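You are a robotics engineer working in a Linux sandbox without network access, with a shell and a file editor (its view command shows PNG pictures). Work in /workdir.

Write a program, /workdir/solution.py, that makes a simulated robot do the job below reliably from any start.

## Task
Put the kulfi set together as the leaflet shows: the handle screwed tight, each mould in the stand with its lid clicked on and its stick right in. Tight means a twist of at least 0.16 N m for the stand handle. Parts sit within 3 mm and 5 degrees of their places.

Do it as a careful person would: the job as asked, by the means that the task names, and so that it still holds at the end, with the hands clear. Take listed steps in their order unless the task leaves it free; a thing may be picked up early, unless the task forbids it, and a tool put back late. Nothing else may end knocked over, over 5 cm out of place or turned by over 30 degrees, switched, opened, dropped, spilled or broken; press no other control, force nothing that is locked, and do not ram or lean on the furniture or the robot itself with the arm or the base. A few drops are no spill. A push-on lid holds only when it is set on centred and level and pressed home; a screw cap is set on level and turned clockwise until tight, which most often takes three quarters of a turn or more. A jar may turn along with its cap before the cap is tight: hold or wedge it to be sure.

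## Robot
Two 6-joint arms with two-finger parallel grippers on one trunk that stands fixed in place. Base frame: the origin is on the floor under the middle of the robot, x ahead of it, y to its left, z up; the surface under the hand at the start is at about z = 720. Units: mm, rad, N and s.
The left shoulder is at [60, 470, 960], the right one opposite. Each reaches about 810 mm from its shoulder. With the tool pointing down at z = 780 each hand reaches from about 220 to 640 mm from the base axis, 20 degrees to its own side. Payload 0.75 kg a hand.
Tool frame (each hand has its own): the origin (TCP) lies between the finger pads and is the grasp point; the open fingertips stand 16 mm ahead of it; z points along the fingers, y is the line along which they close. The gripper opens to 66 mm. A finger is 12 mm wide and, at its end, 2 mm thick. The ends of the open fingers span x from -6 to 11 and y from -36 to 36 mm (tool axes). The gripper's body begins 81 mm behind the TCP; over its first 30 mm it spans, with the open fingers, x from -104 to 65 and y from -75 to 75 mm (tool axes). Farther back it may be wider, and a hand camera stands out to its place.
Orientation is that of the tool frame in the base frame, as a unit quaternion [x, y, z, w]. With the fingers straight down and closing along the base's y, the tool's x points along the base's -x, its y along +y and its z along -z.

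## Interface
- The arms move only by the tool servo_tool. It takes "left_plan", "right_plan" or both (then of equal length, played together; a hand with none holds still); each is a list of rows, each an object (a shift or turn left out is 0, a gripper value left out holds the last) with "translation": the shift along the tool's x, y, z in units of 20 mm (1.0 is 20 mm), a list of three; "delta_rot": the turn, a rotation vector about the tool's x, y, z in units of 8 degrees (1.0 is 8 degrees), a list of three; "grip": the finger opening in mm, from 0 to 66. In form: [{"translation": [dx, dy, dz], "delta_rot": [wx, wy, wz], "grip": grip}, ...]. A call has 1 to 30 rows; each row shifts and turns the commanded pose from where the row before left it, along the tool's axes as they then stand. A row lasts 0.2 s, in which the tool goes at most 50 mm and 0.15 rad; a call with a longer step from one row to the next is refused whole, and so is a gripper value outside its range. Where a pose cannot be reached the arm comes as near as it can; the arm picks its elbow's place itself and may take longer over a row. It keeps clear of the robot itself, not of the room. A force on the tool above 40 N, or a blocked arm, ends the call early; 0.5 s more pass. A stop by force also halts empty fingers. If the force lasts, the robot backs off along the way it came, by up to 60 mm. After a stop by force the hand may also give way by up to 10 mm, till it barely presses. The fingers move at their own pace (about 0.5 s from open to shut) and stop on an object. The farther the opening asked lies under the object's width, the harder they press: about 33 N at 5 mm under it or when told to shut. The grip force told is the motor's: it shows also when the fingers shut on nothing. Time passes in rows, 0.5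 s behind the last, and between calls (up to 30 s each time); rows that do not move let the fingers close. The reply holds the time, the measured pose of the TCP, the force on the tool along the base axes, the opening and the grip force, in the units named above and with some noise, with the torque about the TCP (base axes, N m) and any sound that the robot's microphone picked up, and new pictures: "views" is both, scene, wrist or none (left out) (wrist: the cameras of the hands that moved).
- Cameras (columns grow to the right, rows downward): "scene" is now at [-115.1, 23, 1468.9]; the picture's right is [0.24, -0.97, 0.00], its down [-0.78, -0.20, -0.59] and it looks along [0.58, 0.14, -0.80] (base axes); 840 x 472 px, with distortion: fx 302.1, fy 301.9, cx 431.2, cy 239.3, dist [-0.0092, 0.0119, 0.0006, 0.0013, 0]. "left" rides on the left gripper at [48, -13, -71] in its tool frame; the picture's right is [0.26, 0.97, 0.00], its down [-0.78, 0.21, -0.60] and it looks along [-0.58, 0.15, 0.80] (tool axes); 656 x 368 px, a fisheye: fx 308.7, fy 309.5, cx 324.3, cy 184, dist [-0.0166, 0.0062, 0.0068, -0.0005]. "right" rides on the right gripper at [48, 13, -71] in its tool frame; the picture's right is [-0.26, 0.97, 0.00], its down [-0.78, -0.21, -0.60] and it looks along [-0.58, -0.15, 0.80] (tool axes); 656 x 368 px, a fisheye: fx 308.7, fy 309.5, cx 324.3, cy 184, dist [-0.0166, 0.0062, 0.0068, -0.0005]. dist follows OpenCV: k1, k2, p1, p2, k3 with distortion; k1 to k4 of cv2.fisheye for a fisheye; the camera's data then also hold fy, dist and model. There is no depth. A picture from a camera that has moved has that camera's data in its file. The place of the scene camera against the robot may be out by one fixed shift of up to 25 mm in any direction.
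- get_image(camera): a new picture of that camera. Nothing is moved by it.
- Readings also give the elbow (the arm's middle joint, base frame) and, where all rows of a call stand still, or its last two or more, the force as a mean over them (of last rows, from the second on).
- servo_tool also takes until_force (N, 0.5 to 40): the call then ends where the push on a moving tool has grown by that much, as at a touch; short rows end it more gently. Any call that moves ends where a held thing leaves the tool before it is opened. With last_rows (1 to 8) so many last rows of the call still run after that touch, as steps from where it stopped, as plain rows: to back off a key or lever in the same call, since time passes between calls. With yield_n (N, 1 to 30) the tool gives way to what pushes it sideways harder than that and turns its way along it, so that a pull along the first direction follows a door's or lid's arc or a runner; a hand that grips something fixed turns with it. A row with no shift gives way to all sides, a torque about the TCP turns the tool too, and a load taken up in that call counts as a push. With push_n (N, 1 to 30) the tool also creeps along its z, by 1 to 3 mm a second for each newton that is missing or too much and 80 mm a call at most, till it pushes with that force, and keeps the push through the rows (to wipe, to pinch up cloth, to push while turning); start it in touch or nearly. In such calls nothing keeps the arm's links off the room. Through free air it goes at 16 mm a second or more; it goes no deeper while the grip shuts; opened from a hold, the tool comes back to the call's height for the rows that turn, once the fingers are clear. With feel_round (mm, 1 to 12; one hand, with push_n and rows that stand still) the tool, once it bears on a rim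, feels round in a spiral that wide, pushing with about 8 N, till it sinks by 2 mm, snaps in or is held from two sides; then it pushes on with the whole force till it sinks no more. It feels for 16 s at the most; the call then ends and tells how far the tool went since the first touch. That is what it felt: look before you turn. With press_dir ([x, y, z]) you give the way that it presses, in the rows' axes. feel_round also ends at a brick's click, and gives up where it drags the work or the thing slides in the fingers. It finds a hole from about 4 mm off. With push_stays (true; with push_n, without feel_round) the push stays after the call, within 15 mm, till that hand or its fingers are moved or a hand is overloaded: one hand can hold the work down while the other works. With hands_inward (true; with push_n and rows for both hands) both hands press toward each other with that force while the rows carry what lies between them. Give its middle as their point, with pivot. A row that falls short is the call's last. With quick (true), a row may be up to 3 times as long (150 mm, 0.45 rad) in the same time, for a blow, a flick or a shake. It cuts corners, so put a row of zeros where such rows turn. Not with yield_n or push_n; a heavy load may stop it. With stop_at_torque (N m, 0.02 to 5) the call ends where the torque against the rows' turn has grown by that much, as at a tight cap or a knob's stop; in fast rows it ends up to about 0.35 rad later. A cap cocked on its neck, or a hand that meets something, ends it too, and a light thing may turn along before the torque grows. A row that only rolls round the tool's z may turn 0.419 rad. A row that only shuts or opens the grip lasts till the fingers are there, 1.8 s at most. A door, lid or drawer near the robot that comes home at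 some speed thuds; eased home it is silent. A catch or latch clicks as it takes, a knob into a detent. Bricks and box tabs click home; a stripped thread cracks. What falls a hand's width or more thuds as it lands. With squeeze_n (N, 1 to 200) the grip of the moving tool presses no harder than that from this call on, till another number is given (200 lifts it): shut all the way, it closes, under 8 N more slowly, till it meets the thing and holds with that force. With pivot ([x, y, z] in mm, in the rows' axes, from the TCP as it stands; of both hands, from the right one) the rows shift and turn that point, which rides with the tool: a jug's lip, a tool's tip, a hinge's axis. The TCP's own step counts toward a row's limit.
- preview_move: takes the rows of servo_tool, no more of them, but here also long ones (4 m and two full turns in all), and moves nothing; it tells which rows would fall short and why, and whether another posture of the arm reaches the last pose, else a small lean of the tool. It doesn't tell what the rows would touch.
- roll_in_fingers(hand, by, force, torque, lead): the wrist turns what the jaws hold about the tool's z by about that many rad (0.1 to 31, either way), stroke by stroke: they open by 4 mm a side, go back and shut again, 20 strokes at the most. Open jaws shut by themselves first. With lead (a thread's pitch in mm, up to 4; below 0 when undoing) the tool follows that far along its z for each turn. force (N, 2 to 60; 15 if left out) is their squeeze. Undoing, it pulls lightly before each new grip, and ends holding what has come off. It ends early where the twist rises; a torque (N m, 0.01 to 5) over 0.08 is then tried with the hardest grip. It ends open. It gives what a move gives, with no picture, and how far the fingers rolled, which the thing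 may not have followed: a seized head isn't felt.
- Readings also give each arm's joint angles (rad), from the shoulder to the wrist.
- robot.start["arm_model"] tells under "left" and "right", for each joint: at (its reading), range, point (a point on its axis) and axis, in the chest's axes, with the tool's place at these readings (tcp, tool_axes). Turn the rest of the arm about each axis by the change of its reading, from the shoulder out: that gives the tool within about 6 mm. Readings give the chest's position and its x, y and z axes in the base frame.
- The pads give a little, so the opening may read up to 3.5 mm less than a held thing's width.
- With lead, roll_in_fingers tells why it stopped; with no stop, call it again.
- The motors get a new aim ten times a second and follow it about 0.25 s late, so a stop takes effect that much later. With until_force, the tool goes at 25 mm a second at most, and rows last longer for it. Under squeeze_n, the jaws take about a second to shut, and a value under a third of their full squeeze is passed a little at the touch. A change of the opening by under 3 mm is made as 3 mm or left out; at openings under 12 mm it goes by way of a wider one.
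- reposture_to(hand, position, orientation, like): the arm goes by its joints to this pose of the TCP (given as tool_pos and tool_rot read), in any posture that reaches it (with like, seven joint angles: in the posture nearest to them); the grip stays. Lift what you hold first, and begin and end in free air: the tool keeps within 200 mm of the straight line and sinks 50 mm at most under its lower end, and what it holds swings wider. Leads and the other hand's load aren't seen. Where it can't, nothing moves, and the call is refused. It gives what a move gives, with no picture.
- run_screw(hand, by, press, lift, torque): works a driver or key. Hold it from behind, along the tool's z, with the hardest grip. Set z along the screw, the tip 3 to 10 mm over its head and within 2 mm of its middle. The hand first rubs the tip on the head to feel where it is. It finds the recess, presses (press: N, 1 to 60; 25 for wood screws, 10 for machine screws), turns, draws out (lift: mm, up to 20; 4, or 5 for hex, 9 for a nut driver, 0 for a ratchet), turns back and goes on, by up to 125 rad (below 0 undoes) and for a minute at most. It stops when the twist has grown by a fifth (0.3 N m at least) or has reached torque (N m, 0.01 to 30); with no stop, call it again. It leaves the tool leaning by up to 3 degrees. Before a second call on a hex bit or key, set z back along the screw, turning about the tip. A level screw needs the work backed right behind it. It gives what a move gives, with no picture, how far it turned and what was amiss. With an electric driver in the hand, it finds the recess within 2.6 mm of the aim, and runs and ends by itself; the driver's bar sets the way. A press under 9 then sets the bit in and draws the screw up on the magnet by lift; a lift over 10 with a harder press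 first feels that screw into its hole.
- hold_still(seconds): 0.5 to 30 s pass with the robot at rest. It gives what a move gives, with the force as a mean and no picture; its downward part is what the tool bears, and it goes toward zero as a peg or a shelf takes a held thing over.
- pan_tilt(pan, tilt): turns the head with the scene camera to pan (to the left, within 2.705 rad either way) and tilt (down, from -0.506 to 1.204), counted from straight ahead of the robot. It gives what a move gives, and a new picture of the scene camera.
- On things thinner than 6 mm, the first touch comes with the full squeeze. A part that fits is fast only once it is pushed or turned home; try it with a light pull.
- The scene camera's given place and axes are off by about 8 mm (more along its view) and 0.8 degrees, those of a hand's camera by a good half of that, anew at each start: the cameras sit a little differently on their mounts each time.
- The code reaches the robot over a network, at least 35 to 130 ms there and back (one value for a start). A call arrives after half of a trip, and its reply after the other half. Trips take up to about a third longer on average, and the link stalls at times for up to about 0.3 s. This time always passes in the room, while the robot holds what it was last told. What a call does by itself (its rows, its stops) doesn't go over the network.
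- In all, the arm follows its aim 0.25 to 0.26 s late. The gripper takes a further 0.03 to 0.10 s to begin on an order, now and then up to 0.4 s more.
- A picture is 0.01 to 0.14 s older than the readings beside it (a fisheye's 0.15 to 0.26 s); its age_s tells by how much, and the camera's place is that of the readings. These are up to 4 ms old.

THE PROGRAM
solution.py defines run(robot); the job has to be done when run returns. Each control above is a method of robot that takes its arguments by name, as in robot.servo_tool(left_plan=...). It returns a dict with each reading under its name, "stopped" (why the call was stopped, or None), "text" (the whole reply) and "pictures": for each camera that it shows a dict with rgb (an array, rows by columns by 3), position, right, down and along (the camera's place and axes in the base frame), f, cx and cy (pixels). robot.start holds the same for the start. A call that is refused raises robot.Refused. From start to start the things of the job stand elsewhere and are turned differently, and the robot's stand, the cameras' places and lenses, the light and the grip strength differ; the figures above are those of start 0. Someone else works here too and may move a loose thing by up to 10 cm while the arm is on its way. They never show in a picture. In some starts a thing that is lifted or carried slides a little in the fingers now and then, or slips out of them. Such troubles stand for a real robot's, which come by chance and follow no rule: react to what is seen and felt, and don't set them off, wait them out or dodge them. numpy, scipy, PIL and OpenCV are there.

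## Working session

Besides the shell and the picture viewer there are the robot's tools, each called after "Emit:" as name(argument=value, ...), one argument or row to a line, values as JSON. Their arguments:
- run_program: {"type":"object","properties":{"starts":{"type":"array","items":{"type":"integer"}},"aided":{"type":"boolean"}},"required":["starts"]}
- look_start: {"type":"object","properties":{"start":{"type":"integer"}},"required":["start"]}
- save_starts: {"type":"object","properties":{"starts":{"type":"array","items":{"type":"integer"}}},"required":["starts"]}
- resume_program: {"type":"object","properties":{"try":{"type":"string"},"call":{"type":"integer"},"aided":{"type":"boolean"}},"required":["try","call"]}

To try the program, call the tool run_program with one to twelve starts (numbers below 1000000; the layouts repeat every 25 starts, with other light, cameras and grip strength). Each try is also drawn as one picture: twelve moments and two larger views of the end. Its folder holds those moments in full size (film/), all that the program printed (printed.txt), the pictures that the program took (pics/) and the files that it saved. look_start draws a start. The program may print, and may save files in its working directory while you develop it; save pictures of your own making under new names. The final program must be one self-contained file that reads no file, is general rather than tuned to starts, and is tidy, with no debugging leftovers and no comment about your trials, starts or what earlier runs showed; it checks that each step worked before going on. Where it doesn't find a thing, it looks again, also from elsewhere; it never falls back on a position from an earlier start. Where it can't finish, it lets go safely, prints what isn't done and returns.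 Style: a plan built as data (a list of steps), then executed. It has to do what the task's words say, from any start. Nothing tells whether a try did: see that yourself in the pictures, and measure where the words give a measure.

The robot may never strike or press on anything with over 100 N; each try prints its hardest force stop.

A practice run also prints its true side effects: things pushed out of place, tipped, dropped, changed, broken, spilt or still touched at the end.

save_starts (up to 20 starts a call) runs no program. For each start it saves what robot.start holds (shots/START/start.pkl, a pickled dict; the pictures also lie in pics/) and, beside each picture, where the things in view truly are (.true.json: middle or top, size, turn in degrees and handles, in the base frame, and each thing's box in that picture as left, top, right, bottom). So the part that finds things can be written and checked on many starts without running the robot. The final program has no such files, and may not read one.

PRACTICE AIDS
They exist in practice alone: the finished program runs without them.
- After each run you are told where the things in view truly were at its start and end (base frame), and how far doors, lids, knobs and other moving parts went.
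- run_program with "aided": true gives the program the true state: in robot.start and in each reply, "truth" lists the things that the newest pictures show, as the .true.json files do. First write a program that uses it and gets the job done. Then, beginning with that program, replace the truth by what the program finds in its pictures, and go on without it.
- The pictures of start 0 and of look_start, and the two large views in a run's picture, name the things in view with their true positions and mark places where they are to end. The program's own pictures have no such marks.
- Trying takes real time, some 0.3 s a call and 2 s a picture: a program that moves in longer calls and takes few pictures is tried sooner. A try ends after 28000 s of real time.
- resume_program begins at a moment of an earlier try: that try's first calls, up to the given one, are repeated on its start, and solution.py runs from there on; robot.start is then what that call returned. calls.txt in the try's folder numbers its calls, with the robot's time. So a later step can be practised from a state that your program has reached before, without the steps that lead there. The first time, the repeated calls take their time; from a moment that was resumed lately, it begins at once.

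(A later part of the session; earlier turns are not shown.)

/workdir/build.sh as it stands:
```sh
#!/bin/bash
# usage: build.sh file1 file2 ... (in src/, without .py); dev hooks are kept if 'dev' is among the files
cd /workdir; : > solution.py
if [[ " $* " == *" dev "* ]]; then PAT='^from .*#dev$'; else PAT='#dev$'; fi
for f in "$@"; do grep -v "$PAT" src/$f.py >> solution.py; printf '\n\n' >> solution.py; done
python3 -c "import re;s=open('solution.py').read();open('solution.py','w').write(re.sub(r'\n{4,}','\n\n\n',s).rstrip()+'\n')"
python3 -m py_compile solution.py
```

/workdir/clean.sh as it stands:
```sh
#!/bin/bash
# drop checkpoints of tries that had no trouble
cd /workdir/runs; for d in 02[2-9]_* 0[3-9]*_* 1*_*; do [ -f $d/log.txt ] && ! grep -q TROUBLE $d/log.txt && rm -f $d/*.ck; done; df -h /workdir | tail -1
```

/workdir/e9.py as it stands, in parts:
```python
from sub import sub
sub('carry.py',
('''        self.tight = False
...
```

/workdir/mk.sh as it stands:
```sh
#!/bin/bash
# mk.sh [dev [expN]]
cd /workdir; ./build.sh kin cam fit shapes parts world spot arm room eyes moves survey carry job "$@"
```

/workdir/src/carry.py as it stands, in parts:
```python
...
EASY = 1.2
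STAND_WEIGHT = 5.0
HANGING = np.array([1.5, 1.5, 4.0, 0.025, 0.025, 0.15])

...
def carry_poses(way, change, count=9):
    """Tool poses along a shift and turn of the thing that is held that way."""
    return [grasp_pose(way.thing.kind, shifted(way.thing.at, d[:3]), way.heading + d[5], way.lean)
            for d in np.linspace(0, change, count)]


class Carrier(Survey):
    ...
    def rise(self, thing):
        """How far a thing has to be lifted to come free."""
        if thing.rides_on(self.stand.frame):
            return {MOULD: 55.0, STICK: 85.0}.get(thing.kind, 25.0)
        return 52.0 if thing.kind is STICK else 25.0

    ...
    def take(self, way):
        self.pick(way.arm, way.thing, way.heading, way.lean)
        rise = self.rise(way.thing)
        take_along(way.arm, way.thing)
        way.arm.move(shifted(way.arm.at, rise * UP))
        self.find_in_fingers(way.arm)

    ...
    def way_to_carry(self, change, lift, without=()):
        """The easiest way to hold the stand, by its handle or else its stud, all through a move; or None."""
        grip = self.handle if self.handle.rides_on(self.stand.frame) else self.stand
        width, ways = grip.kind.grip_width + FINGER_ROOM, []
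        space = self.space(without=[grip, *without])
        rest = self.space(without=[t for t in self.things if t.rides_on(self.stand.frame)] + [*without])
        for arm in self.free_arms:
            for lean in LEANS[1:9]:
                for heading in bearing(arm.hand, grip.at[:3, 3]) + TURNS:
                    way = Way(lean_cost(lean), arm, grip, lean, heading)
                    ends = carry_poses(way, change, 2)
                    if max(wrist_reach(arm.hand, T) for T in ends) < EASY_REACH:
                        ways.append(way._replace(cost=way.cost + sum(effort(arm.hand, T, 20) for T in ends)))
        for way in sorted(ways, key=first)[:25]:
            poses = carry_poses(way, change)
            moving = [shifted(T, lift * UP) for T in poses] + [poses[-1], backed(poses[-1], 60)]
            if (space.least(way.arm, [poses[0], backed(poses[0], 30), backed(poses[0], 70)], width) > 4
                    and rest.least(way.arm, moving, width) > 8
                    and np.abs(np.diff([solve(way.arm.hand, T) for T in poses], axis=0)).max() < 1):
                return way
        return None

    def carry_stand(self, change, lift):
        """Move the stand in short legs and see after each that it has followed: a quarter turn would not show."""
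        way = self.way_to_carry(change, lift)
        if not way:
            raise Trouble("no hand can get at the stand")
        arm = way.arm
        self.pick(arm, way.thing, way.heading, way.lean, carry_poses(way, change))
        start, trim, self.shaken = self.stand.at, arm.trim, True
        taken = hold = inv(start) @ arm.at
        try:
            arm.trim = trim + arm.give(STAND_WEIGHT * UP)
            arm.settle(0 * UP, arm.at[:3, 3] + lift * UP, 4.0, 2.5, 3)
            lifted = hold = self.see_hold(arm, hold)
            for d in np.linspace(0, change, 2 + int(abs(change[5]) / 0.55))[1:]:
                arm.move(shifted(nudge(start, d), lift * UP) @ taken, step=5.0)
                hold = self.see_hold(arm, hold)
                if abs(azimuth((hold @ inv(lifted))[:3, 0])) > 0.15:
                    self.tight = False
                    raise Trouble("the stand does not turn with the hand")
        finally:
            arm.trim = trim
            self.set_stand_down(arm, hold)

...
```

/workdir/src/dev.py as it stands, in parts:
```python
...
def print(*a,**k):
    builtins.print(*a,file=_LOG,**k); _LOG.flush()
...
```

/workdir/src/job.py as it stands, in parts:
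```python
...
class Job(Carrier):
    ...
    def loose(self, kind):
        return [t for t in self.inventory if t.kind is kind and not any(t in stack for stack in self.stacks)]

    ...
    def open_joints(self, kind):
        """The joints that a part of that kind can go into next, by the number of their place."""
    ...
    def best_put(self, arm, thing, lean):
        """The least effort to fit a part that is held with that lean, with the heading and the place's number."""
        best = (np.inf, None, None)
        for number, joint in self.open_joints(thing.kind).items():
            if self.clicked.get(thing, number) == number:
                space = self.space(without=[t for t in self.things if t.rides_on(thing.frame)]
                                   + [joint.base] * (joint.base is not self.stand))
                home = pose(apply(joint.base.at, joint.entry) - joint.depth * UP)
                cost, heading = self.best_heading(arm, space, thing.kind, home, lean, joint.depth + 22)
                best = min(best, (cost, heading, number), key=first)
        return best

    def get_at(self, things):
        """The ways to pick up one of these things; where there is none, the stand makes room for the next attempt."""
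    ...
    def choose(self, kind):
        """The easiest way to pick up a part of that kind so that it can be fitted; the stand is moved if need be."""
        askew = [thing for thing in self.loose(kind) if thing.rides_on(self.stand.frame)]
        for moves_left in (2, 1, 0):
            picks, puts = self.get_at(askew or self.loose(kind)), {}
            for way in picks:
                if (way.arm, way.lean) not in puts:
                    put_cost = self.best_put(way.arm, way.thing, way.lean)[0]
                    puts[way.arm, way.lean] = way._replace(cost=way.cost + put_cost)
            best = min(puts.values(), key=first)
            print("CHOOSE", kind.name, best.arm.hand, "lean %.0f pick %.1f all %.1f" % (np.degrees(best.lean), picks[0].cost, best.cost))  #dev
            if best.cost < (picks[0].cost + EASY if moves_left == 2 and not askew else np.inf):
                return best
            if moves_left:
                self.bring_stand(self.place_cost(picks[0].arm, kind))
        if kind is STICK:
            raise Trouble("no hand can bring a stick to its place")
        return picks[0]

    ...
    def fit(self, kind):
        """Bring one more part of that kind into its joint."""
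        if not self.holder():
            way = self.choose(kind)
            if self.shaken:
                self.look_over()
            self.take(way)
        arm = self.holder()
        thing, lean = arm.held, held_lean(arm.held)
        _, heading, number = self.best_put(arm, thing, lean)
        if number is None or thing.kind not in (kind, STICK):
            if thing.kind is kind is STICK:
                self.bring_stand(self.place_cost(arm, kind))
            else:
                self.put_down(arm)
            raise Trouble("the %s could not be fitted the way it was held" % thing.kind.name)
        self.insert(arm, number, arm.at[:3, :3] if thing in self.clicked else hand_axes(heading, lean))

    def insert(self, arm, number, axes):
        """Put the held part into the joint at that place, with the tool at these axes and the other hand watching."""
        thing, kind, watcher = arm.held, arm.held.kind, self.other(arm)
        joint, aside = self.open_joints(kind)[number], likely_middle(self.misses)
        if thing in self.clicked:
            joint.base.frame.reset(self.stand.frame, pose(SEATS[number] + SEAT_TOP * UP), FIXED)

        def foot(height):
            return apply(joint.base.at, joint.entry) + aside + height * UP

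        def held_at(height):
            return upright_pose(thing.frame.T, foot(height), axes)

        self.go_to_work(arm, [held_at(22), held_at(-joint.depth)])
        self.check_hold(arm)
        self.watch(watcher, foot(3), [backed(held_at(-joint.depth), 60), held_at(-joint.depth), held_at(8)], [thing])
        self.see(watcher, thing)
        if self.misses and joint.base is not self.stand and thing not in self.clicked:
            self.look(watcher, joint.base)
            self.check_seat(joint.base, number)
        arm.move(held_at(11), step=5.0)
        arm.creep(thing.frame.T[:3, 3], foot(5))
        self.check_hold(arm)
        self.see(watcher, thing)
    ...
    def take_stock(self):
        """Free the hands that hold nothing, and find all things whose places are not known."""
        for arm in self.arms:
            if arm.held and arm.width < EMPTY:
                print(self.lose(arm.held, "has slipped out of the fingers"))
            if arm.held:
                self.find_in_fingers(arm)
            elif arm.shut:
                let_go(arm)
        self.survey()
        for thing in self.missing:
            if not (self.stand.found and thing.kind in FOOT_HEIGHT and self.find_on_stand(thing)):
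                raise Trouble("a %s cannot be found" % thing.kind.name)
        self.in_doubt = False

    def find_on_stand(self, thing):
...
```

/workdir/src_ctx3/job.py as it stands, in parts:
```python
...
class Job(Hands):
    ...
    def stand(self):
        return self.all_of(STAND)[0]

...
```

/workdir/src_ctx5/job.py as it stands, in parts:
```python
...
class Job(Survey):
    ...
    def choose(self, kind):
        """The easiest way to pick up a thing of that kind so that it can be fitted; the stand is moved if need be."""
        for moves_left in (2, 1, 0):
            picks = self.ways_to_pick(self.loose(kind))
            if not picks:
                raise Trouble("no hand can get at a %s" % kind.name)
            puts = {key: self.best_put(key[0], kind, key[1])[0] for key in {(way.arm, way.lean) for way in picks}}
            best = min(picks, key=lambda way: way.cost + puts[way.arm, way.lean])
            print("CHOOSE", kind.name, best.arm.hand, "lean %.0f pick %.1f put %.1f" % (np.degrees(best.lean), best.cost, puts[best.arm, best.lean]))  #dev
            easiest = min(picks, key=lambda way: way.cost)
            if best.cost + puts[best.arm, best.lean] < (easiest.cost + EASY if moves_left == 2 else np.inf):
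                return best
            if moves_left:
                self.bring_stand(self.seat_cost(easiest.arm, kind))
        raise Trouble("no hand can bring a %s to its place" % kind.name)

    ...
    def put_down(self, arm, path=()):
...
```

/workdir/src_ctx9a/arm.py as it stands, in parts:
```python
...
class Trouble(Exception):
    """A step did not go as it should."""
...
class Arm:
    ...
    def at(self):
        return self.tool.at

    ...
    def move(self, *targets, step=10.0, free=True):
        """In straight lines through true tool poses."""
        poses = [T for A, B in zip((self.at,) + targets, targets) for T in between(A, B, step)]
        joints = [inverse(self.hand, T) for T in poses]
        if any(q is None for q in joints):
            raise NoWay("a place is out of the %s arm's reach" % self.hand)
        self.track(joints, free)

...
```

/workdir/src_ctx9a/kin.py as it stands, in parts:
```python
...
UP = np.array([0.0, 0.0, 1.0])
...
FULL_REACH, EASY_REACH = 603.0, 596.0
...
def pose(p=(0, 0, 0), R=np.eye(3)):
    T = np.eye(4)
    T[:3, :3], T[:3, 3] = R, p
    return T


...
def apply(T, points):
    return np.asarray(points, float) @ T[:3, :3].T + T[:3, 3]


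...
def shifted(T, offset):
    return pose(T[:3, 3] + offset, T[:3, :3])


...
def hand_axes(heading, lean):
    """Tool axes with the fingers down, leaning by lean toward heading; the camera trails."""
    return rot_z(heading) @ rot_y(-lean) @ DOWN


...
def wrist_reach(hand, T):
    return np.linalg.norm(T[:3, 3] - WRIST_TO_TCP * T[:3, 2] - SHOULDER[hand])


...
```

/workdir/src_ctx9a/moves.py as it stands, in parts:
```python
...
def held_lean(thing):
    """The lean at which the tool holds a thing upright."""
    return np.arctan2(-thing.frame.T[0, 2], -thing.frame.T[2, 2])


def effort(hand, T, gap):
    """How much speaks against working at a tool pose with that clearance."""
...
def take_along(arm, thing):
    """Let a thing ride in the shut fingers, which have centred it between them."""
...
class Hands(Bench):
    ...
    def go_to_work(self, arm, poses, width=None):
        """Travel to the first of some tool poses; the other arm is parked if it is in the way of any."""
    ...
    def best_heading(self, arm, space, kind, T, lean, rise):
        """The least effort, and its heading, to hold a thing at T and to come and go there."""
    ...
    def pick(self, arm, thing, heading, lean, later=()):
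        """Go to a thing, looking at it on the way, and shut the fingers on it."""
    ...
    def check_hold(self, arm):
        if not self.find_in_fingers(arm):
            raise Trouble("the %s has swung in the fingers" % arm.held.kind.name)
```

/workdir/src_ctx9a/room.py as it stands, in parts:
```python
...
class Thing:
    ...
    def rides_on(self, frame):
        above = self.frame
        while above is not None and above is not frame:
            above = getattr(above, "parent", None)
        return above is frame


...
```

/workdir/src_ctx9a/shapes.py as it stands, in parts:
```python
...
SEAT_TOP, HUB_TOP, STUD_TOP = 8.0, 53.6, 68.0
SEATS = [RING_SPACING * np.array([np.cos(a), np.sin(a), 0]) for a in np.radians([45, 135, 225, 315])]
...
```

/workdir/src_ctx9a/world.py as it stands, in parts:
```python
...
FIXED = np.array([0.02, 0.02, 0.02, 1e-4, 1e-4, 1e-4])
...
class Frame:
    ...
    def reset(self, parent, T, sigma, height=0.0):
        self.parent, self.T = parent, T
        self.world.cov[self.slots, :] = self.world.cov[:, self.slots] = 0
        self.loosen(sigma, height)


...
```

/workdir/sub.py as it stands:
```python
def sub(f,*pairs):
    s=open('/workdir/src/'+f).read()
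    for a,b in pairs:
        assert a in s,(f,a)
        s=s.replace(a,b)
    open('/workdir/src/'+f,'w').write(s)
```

```bash
cd /workdir && cp -r src src_ctx9b && cat > e10.py <<'E'
from sub import sub
sub('carry.py',
("STAND_WEIGHT = 5.0\n","STAND_WEIGHT, CARRY_REACH = 5.0, 535.0\n"),
("""        rise = self.rise(way.thing)
        take_along(way.arm, way.thing)
        way.arm.move(shifted(way.arm.at, rise * UP))
""","""        rise = self.rise(way.thing) * (way.thing.at[:3, 2] if way.thing.rides_on(self.stand.frame) else UP)
        take_along(way.arm, way.thing)
        way.arm.move(shifted(way.arm.at, rise))
"""),
("""                    if max(wrist_reach(arm.hand, T) for T in ends) < EASY_REACH:
                        ways.append(way._replace(cost=way.cost + sum(effort(arm.hand, T, 20) for T in ends)))
""","""                    reach = max(wrist_reach(arm.hand, T) for T in ends)
                    if reach < EASY_REACH:
                        strain = max(0.0, reach - CARRY_REACH) / 8 + sum(effort(arm.hand, T, 20) for T in ends)
                        ways.append(way._replace(cost=way.cost + strain))
"""),
("@ taken, step=5.0)","@ taken)"),
("""        arm = way.arm
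        self.pick(""","""        arm = way.arm
        print("STAND way lean %.0f reach" % np.degrees(way.lean), [round(wrist_reach(arm.hand, T)) for T in carry_poses(way, change, 2)])  #dev
        self.pick("""),
)
sub('job.py',
("""        for number, joint in self.open_joints(thing.kind).items():
            if self.clicked.get(thing, number) == number:
                space = self.space(without=[t for t in self.things if t.rides_on(thing.frame)]
                                   + [joint.base] * (joint.base is not self.stand))
                home = pose(apply(joint.base.at, joint.entry) - joint.depth * UP)
                cost, heading = self.best_heading(arm, space, thing.kind, home, lean, joint.depth + 22)
                best = min(best, (cost, heading, number), key=first)
""","""        for number, joint in self.open_joints(thing.kind).items():
            space = self.space(without=[thing] + [joint.base] * (joint.base is not self.stand))
            home = pose(apply(joint.base.at, joint.entry) - joint.depth * UP)
            cost, heading = self.best_heading(arm, space, thing.kind, home, lean, joint.depth + 22)
            best = min(best, (cost, heading, number), key=first)
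"""),
)
E
grep -n "clicked" src/job.py
```

```text
35:        self.clicked, self.misses = {}, []
81:            if self.clicked.get(thing, number) == number:
153:        self.insert(arm, number, arm.at[:3, :3] if thing in self.clicked else hand_axes(heading, lean))
159:        if thing in self.clicked:
172:        if self.misses and joint.base is not self.stand and thing not in self.clicked:
182:            if kind is LID and thing not in self.clicked:
184:                self.clicked[thing] = number
308:                if thing.kind is not LID or thing in self.clicked:
316:                 if t.kind is not MOULD or number not in self.clicked.values()]
```

```bash
cd /workdir && cat >> e10.py <<'E'
sub('job.py',
("""        askew = [thing for thing in self.loose(kind) if thing.rides_on(self.stand.frame)]
        for moves_left in (2, 1, 0):
            picks, puts = self.get_at(askew or self.loose(kind)), {}
""","""        if askew := [thing for thing in self.loose(kind) if thing.rides_on(self.stand.frame)]:
            return self.get_at(askew)[0]
        for moves_left in (2, 1, 0):
            picks, puts = self.get_at(self.loose(kind)), {}
"""),
("if moves_left == 2 and not askew else","if moves_left == 2 else"),
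("""        thing, lean = arm.held, held_lean(arm.held)
        _, heading, number""","""        thing, lean = arm.held, held_lean(arm.held)
        if thing in self.clicked:
            return self.insert(arm, self.clicked[thing], arm.at[:3, :3])
        _, heading, number"""),
("arm.at[:3, :3] if thing in self.clicked else hand_axes(heading, lean))","hand_axes(heading, lean))"),
('''        """Put the held part into the joint at that place, with the tool at these axes and the other hand watching."""
''','''        """Put the held part into the joint at that place, with the tool at these axes and the other hand watching.

        A lid that has clicked has been lifted with its mould, which is still in its ring, to set that upright.
        """
'''),
("""        if thing in self.clicked:
            joint.base.frame.reset(self.stand.frame, pose(SEATS[number] + SEAT_TOP * UP), FIXED)

        def foot""","""
        def foot"""),
("""        self.go_to_work(arm, [held_at(22), held_at(-joint.depth)])
        self.check_hold(arm)
""","""        if thing in self.clicked:
            joint.base.frame.reset(self.stand.frame, pose(SEATS[number] + SEAT_TOP * UP), FIXED)
        else:
            self.go_to_work(arm, [held_at(22), held_at(-joint.depth)])
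            self.check_hold(arm)
"""),
("""                if arm.held:
                    self.put_down(arm)
                elif arm.shut:""","""                if arm.held and arm.held not in self.clicked:
                    self.put_down(arm)
                elif arm.shut:"""),
("""                raise Trouble("a %s cannot be found" % thing.kind.name)
""","""                raise Trouble("a %s cannot be found" % thing.kind.name)
        self.clicked = {lid: number for lid, number in self.clicked.items() if lid.frame.parent is not self.world.table}
"""),
)
E
python3 e10.py && ./mk.sh dev && (for n in 19 24 13 1 23; do python3 dry.py $n > v/dry$n.txt 2>&1 & done; wait; for n in 19 24 13 1 23; do cut -c1-900 v/dry$n.txt; done)
```

```text
== 19 cpu 128 robot 831 pics 223
STAND [589.  35.] [-212.5    56.94    0.52] 15.0 ['mould'] | STAND way 45 reach [536, 393] | handle L 12 0.0 all 0.0 | mould L 24 0.0 all 0.6 | mould L 24 0.0 all 1.0 | mould L 24 0.0 all 1.3 | STAND [377.29  90.68] [0.   0.   1.83] 15.0 [] | STAND way 0 reach [513, 513] | mould L 24 0.0 all 1.0 | mould L 24 0.0 all 1.3 | mould L 24 0.0 all 1.3 | lid R 12 0.0 all 0.3 | lid R 24 0.0 all 0.7 | lid L 35 0.0 all 1.9 | STAND [377.49  90.51] [ -28.47 -106.25    2.36] 15.0 [] | STAND way 24 reach [529, 523] | lid R 0 0.0 all 0.1 | lid R 12 0.1 all 0.2 | stick R 12 0.0 all 0.0 | stick R 12 0.0 all 0.1 | stick R 12 0.1 all 1.2 | stick R -12 0.1 all 3.9 | STAND [348.9  -15.56] [0.   0.   1.83] 15.0 [] | STAND way 12 reach [526, 535] | stick R 24 0.1 all 0.1
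== 24 cpu 117 robot 890 pics 223
STAND [540.  -8.] [-125.57   72.5     0.26] 15.0 ['lid'] | STAND way 35 reach [545, 521] | handle L 45 1.9 all 2.9 | mould L 24 0.0 all 0.4 | mould L 24 0.0 all 0.8 | mould L 24 0.0 all 1.0 | mould L 35 0.5 all inf | STAND [415.5  66. ] [ 0.    0.   -2.09] 15.0 [] | STAND way 12 reach [535, 535] | mould L 24 0.5 all 1.4 | lid L 12 0.0 all 0.0 | lid L 24 0.0 all 0.4 | lid R 24 0.0 all 0.4 | lid R 45 0.0 all 5.0 | STAND [415.48  66.06] [-40.   -69.28  -1.83] 15.0 [] | STAND way 24 reach [515, 519] | lid R 12 0.0 all 0.0 | stick R 12 0.0 all 0.0 | stick R 12 0.0 all 0.1 | stick R 24 0.0 all 1.2 | STAND [375.38  -3.01] [-12.5  -21.65  -2.62] 15.0 [] | STAND way 12 reach [559, 555] | stick R 12 0.0 all 0.0 | stick R 12 0.0 all 0.0
== 13 cpu 129 robot 890 pics 219
STAND [511. -18.] [-77.78  77.78  -0.52] 15.0 ['mould'] | STAND way 35 reach [537, 529] | handle L 12 0.0 all 0.0 | mould R 24 0.0 all 0.1 | mould L 24 0.0 all 0.5 | mould L 24 0.0 all 1.2 | STAND [434.25  61.06] [-6.47 24.15  2.09] 15.0 [] | STAND way 24 reach [513, 528] | mould L 24 0.0 all 0.9 | mould L 24 0.0 all 1.3 | mould L 24 0.0 all 1.3 | lid L 24 0.0 all 0.6 | lid R 24 0.0 all 0.7 | lid R 35 0.0 all 1.4 | STAND [427.83  85.19] [ -72.5  -125.57   -0.52] 15.0 [] | STAND way 24 reach [468, 521] | lid R 0 0.0 all 0.2 | lid R 0 0.2 all 0.5 | stick R 0 0.1 all 0.1 | stick R 12 0.0 all 0.1 | stick R 0 0.1 all 0.2 | stick R -12 0.0 all 4.3 | STAND [355.88 -41.25] [ 0.    0.   -1.83] 15.0 [] | STAND way 12 reach [518, 509] | stick R 12 0.0 all 0.1
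== 1 cpu 125 robot 883 pics 227
handle L 12 0.0 all 0.0 | mould L 24 0.0 all 0.9 | mould L 24 0.0 all 1.1 | mould L 24 0.0 all 1.6 | STAND [402.  41.] [ 0.    0.   -2.62] 15.0 [] | STAND way 24 reach [553, 539] | mould L 24 0.0 all 1.1 | mould L 24 0.0 all 1.2 | lid R 12 0.0 all 0.0 | lid R 12 0.0 all 0.7 | lid R 35 0.0 all 2.8 | STAND [402.04  41.04] [-20.71 -77.27  -2.62] 15.0 [] | STAND way 35 reach [549, 567] | lid R 0 0.0 all 0.1 | lid L 0 3.0 all inf | STAND [381.46 -36.22] [40.   69.28 -2.62] 15.0 [] | STAND way 24 reach [572, 583] | lid L 12 0.7 all 0.7 | stick R 12 0.0 all 0.0 | stick R 35 0.0 all 1.1 | stick R 35 0.0 all 1.9 | STAND [421.34  32.91] [-56.57 -56.57   2.36] 15.0 [] | STAND way 35 reach [552, 559] | stick R 12 0.0 all 0.0 | stick R 12 0.0 all 0.0
== 23 cpu 122 robot 848 pics 217
STAND [467.  16.] [-77.78  77.78   0.26] 15.0 [] | STAND way 24 reach [528, 429] | handle L 24 0.3 all 0.3 | mould L 24 0.0 all 0.6 | mould L 24 0.0 all 1.0 | mould L 24 0.0 all 1.2 | STAND [390.18  92.34] [-24.15  -6.47   1.57] 15.0 [] | STAND way 0 reach [520, 510] | mould L 24 0.0 all 1.2 | mould L 24 0.0 all 1.6 | mould L 24 0.0 all 1.6 | lid R 12 0.0 all 0.0 | lid R 24 0.0 all 0.7 | lid L 24 0.0 all 1.3 | STAND [365.96  85.73] [  -0.   -110.      2.62] 15.0 [] | STAND way 35 reach [533, 536] | lid R 0 0.0 all 0.1 | lid R 12 0.2 all 0.2 | stick R 0 0.1 all 0.1 | stick R 12 0.1 all 0.1 | stick R -12 0.1 all 3.1 | STAND [365.63 -24.34] [ 0.    0.   -2.88] 15.0 [] | STAND way 12 reach [550, 554] | stick R 0 0.1 all 0.1 | stick R 12 0.0 all 0.1
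```

```bash
cd /workdir && grep -l restore src/exp*.py; cat src/exp12.py; for s in 94 113 99 101 48; do ls runs/039_start$s/*.ck | sed 's/.*\///' | sort -t_ -k2 -n | tr '\n' ' '; echo; done
```

```text
src/exp10.py
src/exp3.py
src/exp6.py
src/exp7.py
def run(robot):
    robot=Counted(robot); J=Job(robot); J.wake(); J.park_both()
    A=J.arms[1]
    def rows(w,n,t=(0,0,0)): J.read(robot.servo_tool(right_plan=[dict(translation=[x/20 for x in t],delta_rot=(np.array(w)/np.radians(8)).tolist())]*n+[dict(translation=[0,0,0])]*(30-n if n>20 else 2)))
    for ax in (2,1):
      for w in (0.00004,0.00014,0.0004,0.0007,0.0013,0.0023):
        e=np.eye(3)[ax]; rows(-0.06*e,1); rows(0.03*e,1); T=forward('right',A.tool.q)
        for k in range(3): rows(w*e,28)
        builtins.print(ax,w,rotvec((inv(T)@forward('right',A.tool.q))[:3,:3])/84*1e3)
s00_2.ck s01_24.ck s00_61.ck s01_61.ck s00_79.ck s01_79.ck s00_96.ck s01_96.ck s00_113.ck s01_113.ck s02_161.ck s03_238.ck s04_271.ck s05_303.ck s06_363.ck s07_395.ck s08_428.ck s09_466.ck s00_502.ck s06_502.ck s00_506.ck s06_506.ck s08_543.ck s00_559.ck s00_617.ck s00_670.ck s00_722.ck s00_775.ck 
s00_2.ck s01_24.ck s02_91.ck s03_147.ck s04_178.ck s05_210.ck s06_269.ck s07_300.ck s08_335.ck s09_370.ck s00_408.ck s08_408.ck s09_440.ck s10_476.ck s11_512.ck s12_543.ck s13_577.ck s00_619.ck s10_619.ck s00_620.ck s09_621.ck s00_623.ck s08_623.ck s00_625.ck s07_626.ck s08_658.ck s00_670.ck s09_715.ck s00_752.ck s00_799.ck s00_843.ck s00_888.ck s00_932.ck 
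s00_2.ck s01_24.ck s00_63.ck s01_63.ck s02_115.ck s03_177.ck s04_207.ck s05_242.ck s06_272.ck s07_336.ck s08_371.ck s09_407.ck s10_440.ck s00_468.ck s06_468.ck s00_469.ck s06_469.ck s00_471.ck s06_471.ck s08_508.ck s09_541.ck s00_564.ck s00_614.ck s00_658.ck s00_702.ck s00_745.ck 
s00_2.ck s01_24.ck s02_53.ck s03_109.ck s04_140.ck s05_171.ck s06_236.ck s07_268.ck s08_306.ck s09_343.ck s00_381.ck s06_381.ck s00_385.ck s06_385.ck s08_418.ck s00_432.ck s09_483.ck s10_520.ck s00_549.ck s09_550.ck s00_566.ck s10_613.ck s11_650.ck s12_685.ck s13_716.ck s00_751.ck s10_751.ck s00_755.ck s00_801.ck s00_845.ck s00_889.ck s00_934.ck 
s00_2.ck s01_24.ck s02_76.ck s03_130.ck s04_161.ck s05_192.ck s06_253.ck s07_287.ck s08_324.ck s00_345.ck s08_346.ck s09_369.ck s00_407.ck s06_407.ck s00_409.ck s06_409.ck s08_445.ck s00_459.ck s00_514.ck s00_562.ck s00_610.ck s00_658.ck 
```

```bash
cd /workdir && ./clean.sh; ./mk.sh dev exp17 && tail -8 solution.py
```

```text
/dev/vda        252G   20G   63G  24% /

_DONE=set()
def dev_release(J,arm):
    stage=sum(not J.loose(k) for k in (HANDLE,MOULD,LID))
    if stage>=2 and stage not in _DONE and arm.width>EMPTY:
        _DONE.add(stage)
        arm.move(shifted(arm.at,(35 if stage==2 else 55)*UP),step=5.0,free=False); print('PROVOKED',stage,J.robot.n)
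Bench.dev_release=dev_release
```

Emit:
run_program(
  starts=[94,113,99,101,88,48],
  aided=true,
)

```text
start 94: the program ran to its end; ended at 1450 s after 899 calls; force stops 1, the hardest at 40 N; side effects: none; picture: runs/040_start94/film.png
truly, at the start (base frame, mm): kulfi stand middle [589.0, 35.0, 754.0], turned 130.0 degrees; kulfi mould middle [418.0, 38.0, 765.0], turned -121.0 degrees; kulfi stick middle [570.0, -135.0, 785.0], turned -96.0 degrees; kulfi mould middle [404.0, 305.0, 765.0], turned 108.0 degrees; kulfi stick middle [565.0, -184.0, 785.0], turned -96.0 degrees; kulfi mould middle [562.0, 210.0, 765.0], turned -150.0 degrees; kulfi stick middle [559.0, -234.0, 785.0], turned -96.0 degrees; kulfi mould middle [430.0, 214.0, 765.0], turned 17.0 degrees; kulfi stick middle [552.0, -282.0, 785.0], turned -96.0 degrees; mould lid middle [385.0, -63.0, 731.0], turned -65.0 degrees; mould lid middle [370.0, -147.0, 731.0], turned -87.0 degrees; mould lid middle [466.0, -132.0, 731.0], turned -74.0 degrees; mould lid middle [426.0, -235.0, 731.0], turned -121.0 degrees; stand handle middle [497.0, 240.0, 785.0], turned -91.0 degrees
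truly, at the end (base frame, mm): kulfi stand middle [345.0, -30.0, 754.0], turned -135.0 degrees; kulfi mould middle [405.0, -30.0, 773.0], turned 162.0 degrees; kulfi stick middle [405.0, -31.0, 811.0], turned 1.0 degrees; kulfi mould middle [345.0, 30.0, 773.0], turned 45.0 degrees; kulfi stick middle [285.0, -31.0, 811.0], turned -79.0 degrees; kulfi mould middle [345.0, -90.0, 773.0], turned -75.0 degrees; kulfi stick middle [345.0, 30.0, 811.0], turned 89.0 degrees; kulfi mould middle [285.0, -31.0, 773.0], turned -15.0 degrees; kulfi stick middle [345.0, -90.0, 811.0], turned -137.0 degrees; mould lid middle [345.0, -90.0, 818.0], turned -100.0 degrees; mould lid middle [345.0, 30.0, 818.0], turned 89.0 degrees; mould lid middle [285.0, -31.0, 818.0], turned -57.0 degrees; mould lid middle [405.0, -30.0, 818.0], turned -6.0 degrees; stand handle middle [345.0, -30.0, 839.0], turned -57.0 degrees
TROUBLE 59 t 114.0 set the handle on the stand: stopped in row 4 (left hand): the force on the tool passed its limit at 40 N (the 
TROUBLE 426 t 705.3 click lid 3 on: the lid does not sit in its place
TROUBLE 630 t 1007.6 put stick 3 in: the lid does not sit in its place
TROUBLE 632 t 1012.5 click lid 4 on: the lid does not sit in its place
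TROUBLE 635 t 1018.1 click lid 3 on: the lid does not sit in its place
TROUBLE 637 t 1026.2 click lid 2 on: the lid does not sit in its place
The kulfi set is put together.

start 113: the program ran to its end; ended at 1381 s after 822 calls; force stops 0; side effects: none; picture: runs/040_start113/film.png
truly, at the start (base frame, mm): kulfi stand middle [511.0, -18.0, 754.0], turned -149.0 degrees; kulfi mould middle [292.0, 57.0, 765.0], turned -65.0 degrees; kulfi stick middle [522.0, -212.0, 785.0], turned -82.0 degrees; kulfi mould middle [309.0, 370.0, 765.0], turned 164.0 degrees; kulfi stick middle [528.0, -262.0, 785.0], turned -82.0 degrees; kulfi mould middle [491.0, 178.0, 765.0], turned -148.0 degrees; kulfi stick middle [535.0, -311.0, 785.0], turned -82.0 degrees; kulfi mould middle [414.0, 131.0, 765.0], turned 12.0 degrees; kulfi stick middle [540.0, -360.0, 785.0], turned -82.0 degrees; mould lid middle [338.0, -110.0, 731.0], turned -106.0 degrees; mould lid middle [313.0, -184.0, 731.0], turned -86.0 degrees; mould lid middle [419.0, -166.0, 731.0], turned -77.0 degrees; mould lid middle [403.0, -254.0, 731.0], turned -77.0 degrees; stand handle middle [566.0, 209.0, 785.0], turned -56.0 degrees
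truly, at the end (base frame, mm): kulfi stand middle [324.0, 12.0, 754.0], turned -118.0 degrees; kulfi mould middle [340.0, -46.0, 773.0], turned 62.0 degrees; kulfi stick middle [308.0, 68.0, 811.0], turned 170.0 degrees; kulfi mould middle [381.0, 28.0, 773.0], turned -60.0 degrees; kulfi stick middle [381.0, 28.0, 811.0], turned 55.0 degrees; kulfi mould middle [267.0, -5.0, 773.0], turned -118.0 degrees; kulfi stick middle [267.0, -5.0, 811.0], turned -96.0 degrees; kulfi mould middle [308.0, 69.0, 773.0], turned 2.0 degrees; kulfi stick middle [340.0, -46.0, 811.0], turned -25.0 degrees; mould lid middle [308.0, 69.0, 818.0], turned 161.0 degrees; mould lid middle [381.0, 28.0, 818.0], turned 61.0 degrees; mould lid middle [267.0, -5.0, 818.0], turned -108.0 degrees; mould lid middle [340.0, -46.0, 818.0], turned -4.0 degrees; stand handle middle [324.0, 12.0, 839.0], turned -12.0 degrees; stick block middle [531.0, -285.0, 740.0], turned -82.0 degrees
TROUBLE 455 t 783.9 click lid 4 on: the lid does not sit in its place
TROUBLE 621 t 1042.4 put stick 3 in: the lid does not sit in its place
TROUBLE 624 t 1050.7 click lid 4 on: the lid does not sit in its place
TROUBLE 627 t 1056.3 click lid 3 on: the lid does not sit in its place
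The kulfi set is put together.

start 99: the program ran to its end; ended at 1519 s after 962 calls; force stops 1, the hardest at 40 N; side effects: none; picture: runs/040_start99/film.png
truly, at the start (base frame, mm): kulfi stand middle [540.0, -8.0, 754.0], turned -117.0 degrees; kulfi mould middle [511.0, 235.0, 765.0], turned -47.0 degrees; kulfi stick middle [582.0, -221.0, 785.0], turned -147.0 degrees; kulfi mould middle [516.0, 311.0, 765.0], turned 136.0 degrees; kulfi stick middle [540.0, -248.0, 785.0], turned -147.0 degrees; kulfi mould middle [566.0, 131.0, 765.0], turned 65.0 degrees; kulfi stick middle [498.0, -275.0, 785.0], turned -147.0 degrees; kulfi mould middle [679.0, 233.0, 765.0], turned -83.0 degrees; kulfi stick middle [455.0, -300.0, 785.0], turned -147.0 degrees; mould lid middle [413.0, 40.0, 731.0], turned -155.0 degrees; mould lid middle [311.0, -111.0, 731.0], turned -123.0 degrees; mould lid middle [427.0, -97.0, 731.0], turned -95.0 degrees; mould lid middle [399.0, -178.0, 731.0], turned -135.0 degrees; stand handle middle [700.0, 111.0, 785.0], turned -146.0 degrees; stick block middle [520.0, -261.0, 740.0], turned -147.0 degrees
truly, at the end (base frame, mm): kulfi stand middle [337.0, -18.0, 754.0], turned 165.0 degrees; kulfi mould middle [307.0, 33.0, 773.0], turned -104.0 degrees; kulfi stick middle [307.0, 34.0, 811.0], turned 29.0 degrees; kulfi mould middle [366.0, -70.0, 773.0], turned -9.0 degrees; kulfi stick middle [285.0, -48.0, 811.0], turned -176.0 degrees; kulfi mould middle [388.0, 12.0, 773.0], turned -45.0 degrees; kulfi stick middle [388.0, 12.0, 811.0], turned 16.0 degrees; kulfi mould middle [285.0, -48.0, 773.0], turned -75.0 degrees; kulfi stick middle [366.0, -70.0, 811.0], turned -87.0 degrees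; mould lid middle [285.0, -48.0, 818.0], turned -132.0 degrees; mould lid middle [307.0, 33.0, 818.0], turned -91.0 degrees; mould lid middle [366.0, -70.0, 818.0], turned -56.0 degrees; mould lid middle [388.0, 12.0, 818.0], turned 53.0 degrees; stand handle middle [337.0, -18.0, 839.0], turned 91.0 degrees; stick block middle [519.0, -261.0, 740.0], turned -148.0 degrees
TROUBLE 64 t 116.6 set the handle on the stand: stopped in row 18 (right hand): the force on the tool passed its limit at 40 N (th
TROUBLE 468 t 761.3 click lid 4 on: the lid does not sit in its place
TROUBLE 474 t 776.5 click lid 3 on: the mould does not sit in its place
TROUBLE 476 t 782.3 put mould 4 in the stand: the lid does not sit in its place
TROUBLE 478 t 787.6 put mould 4 in the stand: the lid does not sit in its place
TROUBLE 731 t 1168.8 put stick 3 in: the lid does not sit in its place
TROUBLE 733 t 1177.6 click lid 4 on: the lid does not sit in its place

start 101: the program ran to its end; ended at 1415 s after 843 calls; force stops 0; side effects: none; picture: runs/040_start101/film.png
truly, at the start (base frame, mm): kulfi stand middle [402.0, 41.0, 754.0], turned -175.0 degrees; kulfi mould middle [354.0, 186.0, 765.0], turned 106.0 degrees; kulfi stick middle [561.0, -151.0, 785.0], turned -111.0 degrees; kulfi mould middle [314.0, 305.0, 765.0], turned -104.0 degrees; kulfi stick middle [543.0, -197.0, 785.0], turned -111.0 degrees; kulfi mould middle [431.0, 241.0, 765.0], turned 71.0 degrees; kulfi stick middle [525.0, -244.0, 785.0], turned -111.0 degrees; kulfi mould middle [376.0, 416.0, 765.0], turned 6.0 degrees; kulfi stick middle [506.0, -289.0, 785.0], turned -111.0 degrees; mould lid middle [256.0, -12.0, 731.0], turned -103.0 degrees; mould lid middle [279.0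, -214.0, 731.0], turned -114.0 degrees; mould lid middle [313.0, -126.0, 731.0], turned -82.0 degrees; mould lid middle [401.0, -116.0, 731.0], turned -101.0 degrees; stand handle middle [503.0, 202.0, 785.0], turned -110.0 degrees; stick block middle [535.0, -219.0, 740.0], turned -111.0 degrees
truly, at the end (base frame, mm): kulfi stand middle [365.0, 14.0, 754.0], turned 38.0 degrees; kulfi mould middle [358.0, -44.0, 773.0], turned -107.0 degrees; kulfi stick middle [413.0, 19.0, 812.0], turned 87.0 degrees; kulfi mould middle [305.0, 22.0, 773.0], turned 8.0 degrees; kulfi stick middle [305.0, 22.0, 811.0], turned 96.0 degrees; kulfi mould middle [423.0, 9.0, 776.0], turned -83.0 degrees; kulfi stick middle [525.0, -244.0, 785.0], turned -111.0 degrees; kulfi mould middle [372.0, 73.0, 773.0], turned 69.0 degrees; kulfi stick middle [372.0, 72.0, 811.0], turned 121.0 degrees; mould lid middle [412.0, 20.0, 819.0], turned -171.0 degrees; mould lid middle [372.0, 73.0, 818.0], turned 150.0 degrees; mould lid middle [358.0, -44.0, 818.0], turned -53.0 degrees; mould lid middle [305.0, 22.0, 818.0], turned -118.0 degrees; stand handle middle [365.0, 14.0, 839.0], turned 86.0 degrees
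TROUBLE 375 t 651.0 click lid 3 on: the mould does not sit in its place
TROUBLE 379 t 659.8 put mould 4 in the stand: the mould does not sit in its place
TROUBLE 606 t 1022.6 put stick 2 in: the stick does not go in
TROUBLE 702 t 1183.3 put stick 4 in: the lid does not sit in its place
TROUBLE 703 t 1183.3 click lid 4 on: the lid does not sit in its place
TROUBLE 706 t 1191.2 click lid 3 on: the lid does not sit in its place
TROUBLE 708 t 1200.5 click lid 2 on: the lid does not sit in its place

start 88: the program ran to its end; ended at 1295 s after 811 calls; force stops 0; side effects: none; picture: runs/040_start88/film.png
truly, at the start (base frame, mm): kulfi stand middle [511.0, -18.0, 754.0], turned -149.0 degrees; kulfi mould middle [292.0, 57.0, 765.0], turned -65.0 degrees; kulfi stick middle [522.0, -212.0, 785.0], turned -82.0 degrees; kulfi mould middle [309.0, 370.0, 765.0], turned 164.0 degrees; kulfi stick middle [528.0, -262.0, 785.0], turned -82.0 degrees; kulfi mould middle [491.0, 177.0, 765.0], turned -148.0 degrees; kulfi stick middle [535.0, -311.0, 785.0], turned -82.0 degrees; kulfi mould middle [415.0, 131.0, 765.0], turned 12.0 degrees; kulfi stick middle [540.0, -360.0, 785.0], turned -82.0 degrees; mould lid middle [338.0, -110.0, 731.0], turned -106.0 degrees; mould lid middle [313.0, -184.0, 731.0], turned -86.0 degrees; mould lid middle [418.0, -166.0, 731.0], turned -77.0 degrees; mould lid middle [403.0, -254.0, 731.0], turned -77.0 degrees; stand handle middle [566.0, 209.0, 785.0], turned -56.0 degrees; stick block middle [531.0, -285.0, 740.0], turned -82.0 degrees
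truly, at the end (base frame, mm): kulfi stand middle [317.0, 11.0, 754.0], turned 50.0 degrees; kulfi mould middle [312.0, 70.0, 773.0], turned -40.0 degrees; kulfi stick middle [376.0, 17.0, 811.0], turned 67.0 degrees; kulfi mould middle [257.0, 6.0, 773.0], turned 20.0 degrees; kulfi stick middle [312.0, 70.0, 811.0], turned 96.0 degrees; kulfi mould middle [376.0, 17.0, 773.0], turned 111.0 degrees; kulfi stick middle [257.0, 6.0, 811.0], turned -65.0 degrees; kulfi mould middle [322.0, -48.0, 773.0], turned -130.0 degrees; kulfi stick middle [322.0, -48.0, 811.0], turned 68.0 degrees; mould lid middle [257.0, 6.0, 818.0], turned -113.0 degrees; mould lid middle [376.0, 17.0, 818.0], turned 54.0 degrees; mould lid middle [322.0, -48.0, 818.0], turned -61.0 degrees; mould lid middle [312.0, 70.0, 818.0], turned 140.0 degrees; stand handle middle [317.0, 11.0, 839.0], turned 161.0 degrees; stick block middle [530.0, -285.0, 740.0], turned -82.0 degrees
TROUBLE 435 t 718.8 click lid 3 on: the lid does not sit in its place
TROUBLE 640 t 1026.4 put stick 3 in: the lid does not sit in its place
TROUBLE 644 t 1033.5 click lid 4 on: the lid does not sit in its place
The kulfi set is put together.

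start 48: the program ran to its end; ended at 1358 s after 851 calls; force stops 0; side effects: none; picture: runs/040_start48/film.png
truly, at the start (base frame, mm): kulfi stand middle [467.0, 16.0, 754.0], turned -20.0 degrees; kulfi mould middle [391.0, 219.0, 765.0], turned -90.0 degrees; kulfi stick middle [502.0, -206.0, 785.0], turned -74.0 degrees; kulfi mould middle [340.0, 344.0, 765.0], turned -87.0 degrees; kulfi stick middle [516.0, -254.0, 785.0], turned -74.0 degrees; kulfi mould middle [528.0, 205.0, 765.0], turned 72.0 degrees; kulfi stick middle [530.0, -302.0, 785.0], turned -74.0 degrees; kulfi mould middle [506.0, 319.0, 765.0], turned 147.0 degrees; kulfi stick middle [542.0, -350.0, 785.0], turned -74.0 degrees; mould lid middle [321.0, -39.0, 731.0], turned -63.0 degrees; mould lid middle [278.0, -240.0, 731.0], turned -71.0 degrees; mould lid middle [416.0, -138.0, 731.0], turned -108.0 degrees; mould lid middle [309.0, -141.0, 731.0], turned -96.0 degrees; stand handle middle [622.0, 193.0, 785.0], turned -127.0 degrees; stick block middle [522.0, -277.0, 740.0], turned -74.0 degrees; leaflet middle [755.0, -82.0, 853.0], turned -104.0 degrees
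truly, at the end (base frame, mm): kulfi stand middle [321.0, -31.0, 754.0], turned 87.0 degrees; kulfi mould middle [281.0, 13.0, 773.0], turned -93.0 degrees; kulfi stick middle [281.0, 13.0, 811.0], turned 142.0 degrees; kulfi mould middle [364.0, 9.0, 773.0], turned -33.0 degrees; kulfi stick middle [361.0, -74.0, 811.0], turned 12.0 degrees; kulfi mould middle [361.0, -75.0, 773.0], turned 159.0 degrees; kulfi stick middle [277.0, -70.0, 811.0], turned -32.0 degrees; kulfi mould middle [277.0, -71.0, 773.0], turned -154.0 degrees; kulfi stick middle [364.0, 9.0, 811.0], turned 116.0 degrees; mould lid middle [277.0, -71.0, 818.0], turned -58.0 degrees; mould lid middle [364.0, 9.0, 818.0], turned 116.0 degrees; mould lid middle [361.0, -75.0, 818.0], turned -54.0 degrees; mould lid middle [281.0, 13.0, 818.0], turned 165.0 degrees; stand handle middle [321.0, -31.0, 839.0], turned -44.0 degrees; stick block middle [522.0, -277.0, 740.0], turned -74.0 degrees
TROUBLE 415 t 687.9 click lid 3 on: the lid does not sit in its place
TROUBLE 447 t 736.0 click lid 2 on: the lid does not sit in its place
TROUBLE 647 t 1037.2 put stick 3 in: the lid does not sit in its place
TROUBLE 650 t 1042.8 click lid 4 on: the lid does not sit in its place
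TROUBLE 655 t 1051.1 click lid 3 on: the lid does not sit in its place
The kulfi set is put together.
```

```bash
cd /workdir; grep -n "TROUBLE\|PROVOKED\|STAND\|CHOOSE\|Not done" runs/040_start101/log.txt | tail -32 | cut -c1-200; echo; grep -n "STAND\|TROUBLE\|hanging" runs/040_start94/log.txt | head -9 | cut -c1-200;  grep -n "STAND\|TROUBLE\|hanging" runs/040_start99/log.txt | head -9 | cut -c1-200
```

```text
302:PROVOKED 2 364
307:CHOOSE lid right lean 0 pick 0.0 all 0.0
312:TROUBLE 375 t 651.0 click lid 3 on: the mould does not sit in its place
319:TROUBLE 379 t 659.8 put mould 4 in the stand: the mould does not sit in its place
374:CHOOSE lid right lean 0 pick 0.1 all 0.4
402:CHOOSE lid left lean 35 pick 2.4 all 4.7
403:STAND [370.55 -90.95] [ 28.47 106.25  -1.57] 15.0 []
404:STAND way lean 24 reach [497, 526]
431:CHOOSE lid left lean 12 pick 3.8 all 3.8
464:CHOOSE stick right lean 12 pick 0.0 all 0.0
493:CHOOSE stick right lean 24 pick 0.0 all 0.5
508:TROUBLE 606 t 1022.6 put stick 2 in: the stick does not go in
535:CHOOSE stick right lean 24 pick 0.0 all 0.5
560:CHOOSE stick right lean 12 pick 0.0 all inf
561:STAND [392.74  11.32] [-21.65 -12.5   -2.62] 15.0 []
562:STAND way lean 24 reach [571, 552]
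590:PROVOKED 3 693
595:CHOOSE stick right lean 12 pick 0.0 all 0.0
598:TROUBLE 702 t 1183.3 put stick 4 in: the lid does not sit in its place
603:TROUBLE 703 t 1183.3 click lid 4 on: the lid does not sit in its place
608:TROUBLE 706 t 1191.2 click lid 3 on: the lid does not sit in its place
613:TROUBLE 708 t 1200.5 click lid 2 on: the lid does not sit in its place
691:TROUBLE 812 t 1354.4 click lid 4 on: a place is out of the left arm's reach
696:TROUBLE 815 t 1358.6 click lid 4 on: a place is out of the left arm's reach
701:TROUBLE 818 t 1364.1 click lid 4 on: a place is out of the left arm's reach
706:TROUBLE 821 t 1370.5 click lid 4 on: a place is out of the left arm's reach
711:TROUBLE 824 t 1375.8 click lid 4 on: a place is out of the left arm's reach
716:TROUBLE 827 t 1379.9 click lid 4 on: a place is out of the left arm's reach
721:TROUBLE 830 t 1385.3 click lid 4 on: a place is out of the left arm's reach
726:TROUBLE 833 t 1391.5 click lid 4 on: a place is out of the left arm's reach
731:TROUBLE 836 t 1395.0 click lid 4 on: a place is out of the left arm's reach
735:Not done: click lid 4 on; put stick 1 in; put stick 2 in; put stick 3 in; put stick 4 in; look the set over

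27:STAND [590.05  36.31] [-212.5    56.94   -0.52] 15.0 ['mould']
36:STAND way lean 35 reach [565, 382]
46:hanging z 16.3 tilt [ 4.3 -3.5] lag -0.005 t 105.6 tcp [586.66  39.48 810.68] F [-7.3  5.2 -9. ] M [-0.09 -0.17  0.07] w 7.1 lag [ 5.  1. -9. -2.  3.  4.]
51:hanging z 0.5 tilt [-0.2 -0.2] lag 0.034 t 109.9 tcp [571.11  48.58 793.48] F [ 13.8 -12.8  -6.4] M [0.04 0.08 0.04] w 7.1 lag [  6. -19.  17.  -1.  -8.   5.]
59:TROUBLE 59 t 114.0 set the handle on the stand: stopped in row 4 (left hand): the force on the tool passed its limit at 40 N (the readings are from after the stop); the commanded pose is now the me
62:STAND [576.07  44.32] [-212.5    56.94    0.79] 15.0 []
63:STAND way lean 35 reach [548, 422]
81:hanging z 10.9 tilt [ 4.9 -5. ] lag 0.001 t 129.4 tcp [570.78  49.19 804.95] F [  8.9  -6.6 -12.7] M [-0.09 -0.16 -0.11] w 7.1 lag [ -4. -17.   5.   2.   2.  -7.]
84:hanging z 16.8 tilt [-8.8  4.1] lag 0.016 t 133.3 tcp [465.36  72.07 810.45] F [  9.6 -10.6 -11.9] M [-0.09  0.07 -0.1 ] w 7.1 lag [ -5. -13.  12.   5.   0.  -6.]
28:STAND [541.88 -11.13] [-125.57   72.5     0.26] 15.0 ['lid']
39:STAND way lean 35 reach [545, 519]
50:hanging z 9.5 tilt [4.9 5. ] lag 0.005 t 105.7 tcp [536.34 -15.47 803.25] F [  8.1   7.9 -13.7] M [ 0.1  -0.15 -0.04] w 7.1 lag [ -6. -18.   0.   3.   1.  -8.]
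55:hanging z 0.5 tilt [-0.2  0.8] lag 0.069 t 112.5 tcp [411.07  53.77 792.77] F [-7.4 -9.7 -5.8] M [ 0.1  -0.15 -0.07] w 7.1 lag [ -5. -16.  -0.   2. -20.  -0.]
63:TROUBLE 64 t 116.6 set the handle on the stand: stopped in row 18 (right hand): the force on the tool passed its limit at 40 N (the readings are from after the stop); the commanded pose is now the 
353:STAND [411.56  57.79] [ 0.    0.   -2.09] 15.0 []
354:STAND way lean 12 reach [537, 537]
373:hanging z 14.4 tilt [ 0.4 -1.4] lag 0.002 t 466.6 tcp [412.58  56.72 910.37] F [-11.1  12.3  -8.6] M [-0.07 -0.15  0.12] w 26.4 lag [  4.  14. -12.  -1.   4.   5.]
376:hanging z 7.4 tilt [-1. -1.] lag 0.001 t 469.4 tcp [410.81  59.32 903.43] F [ 10.8 -15.8  -9.9] M [0.13 0.01 0.15] w 26.4 lag [  6. -18.   8.  -4.  -2.   6.]
```

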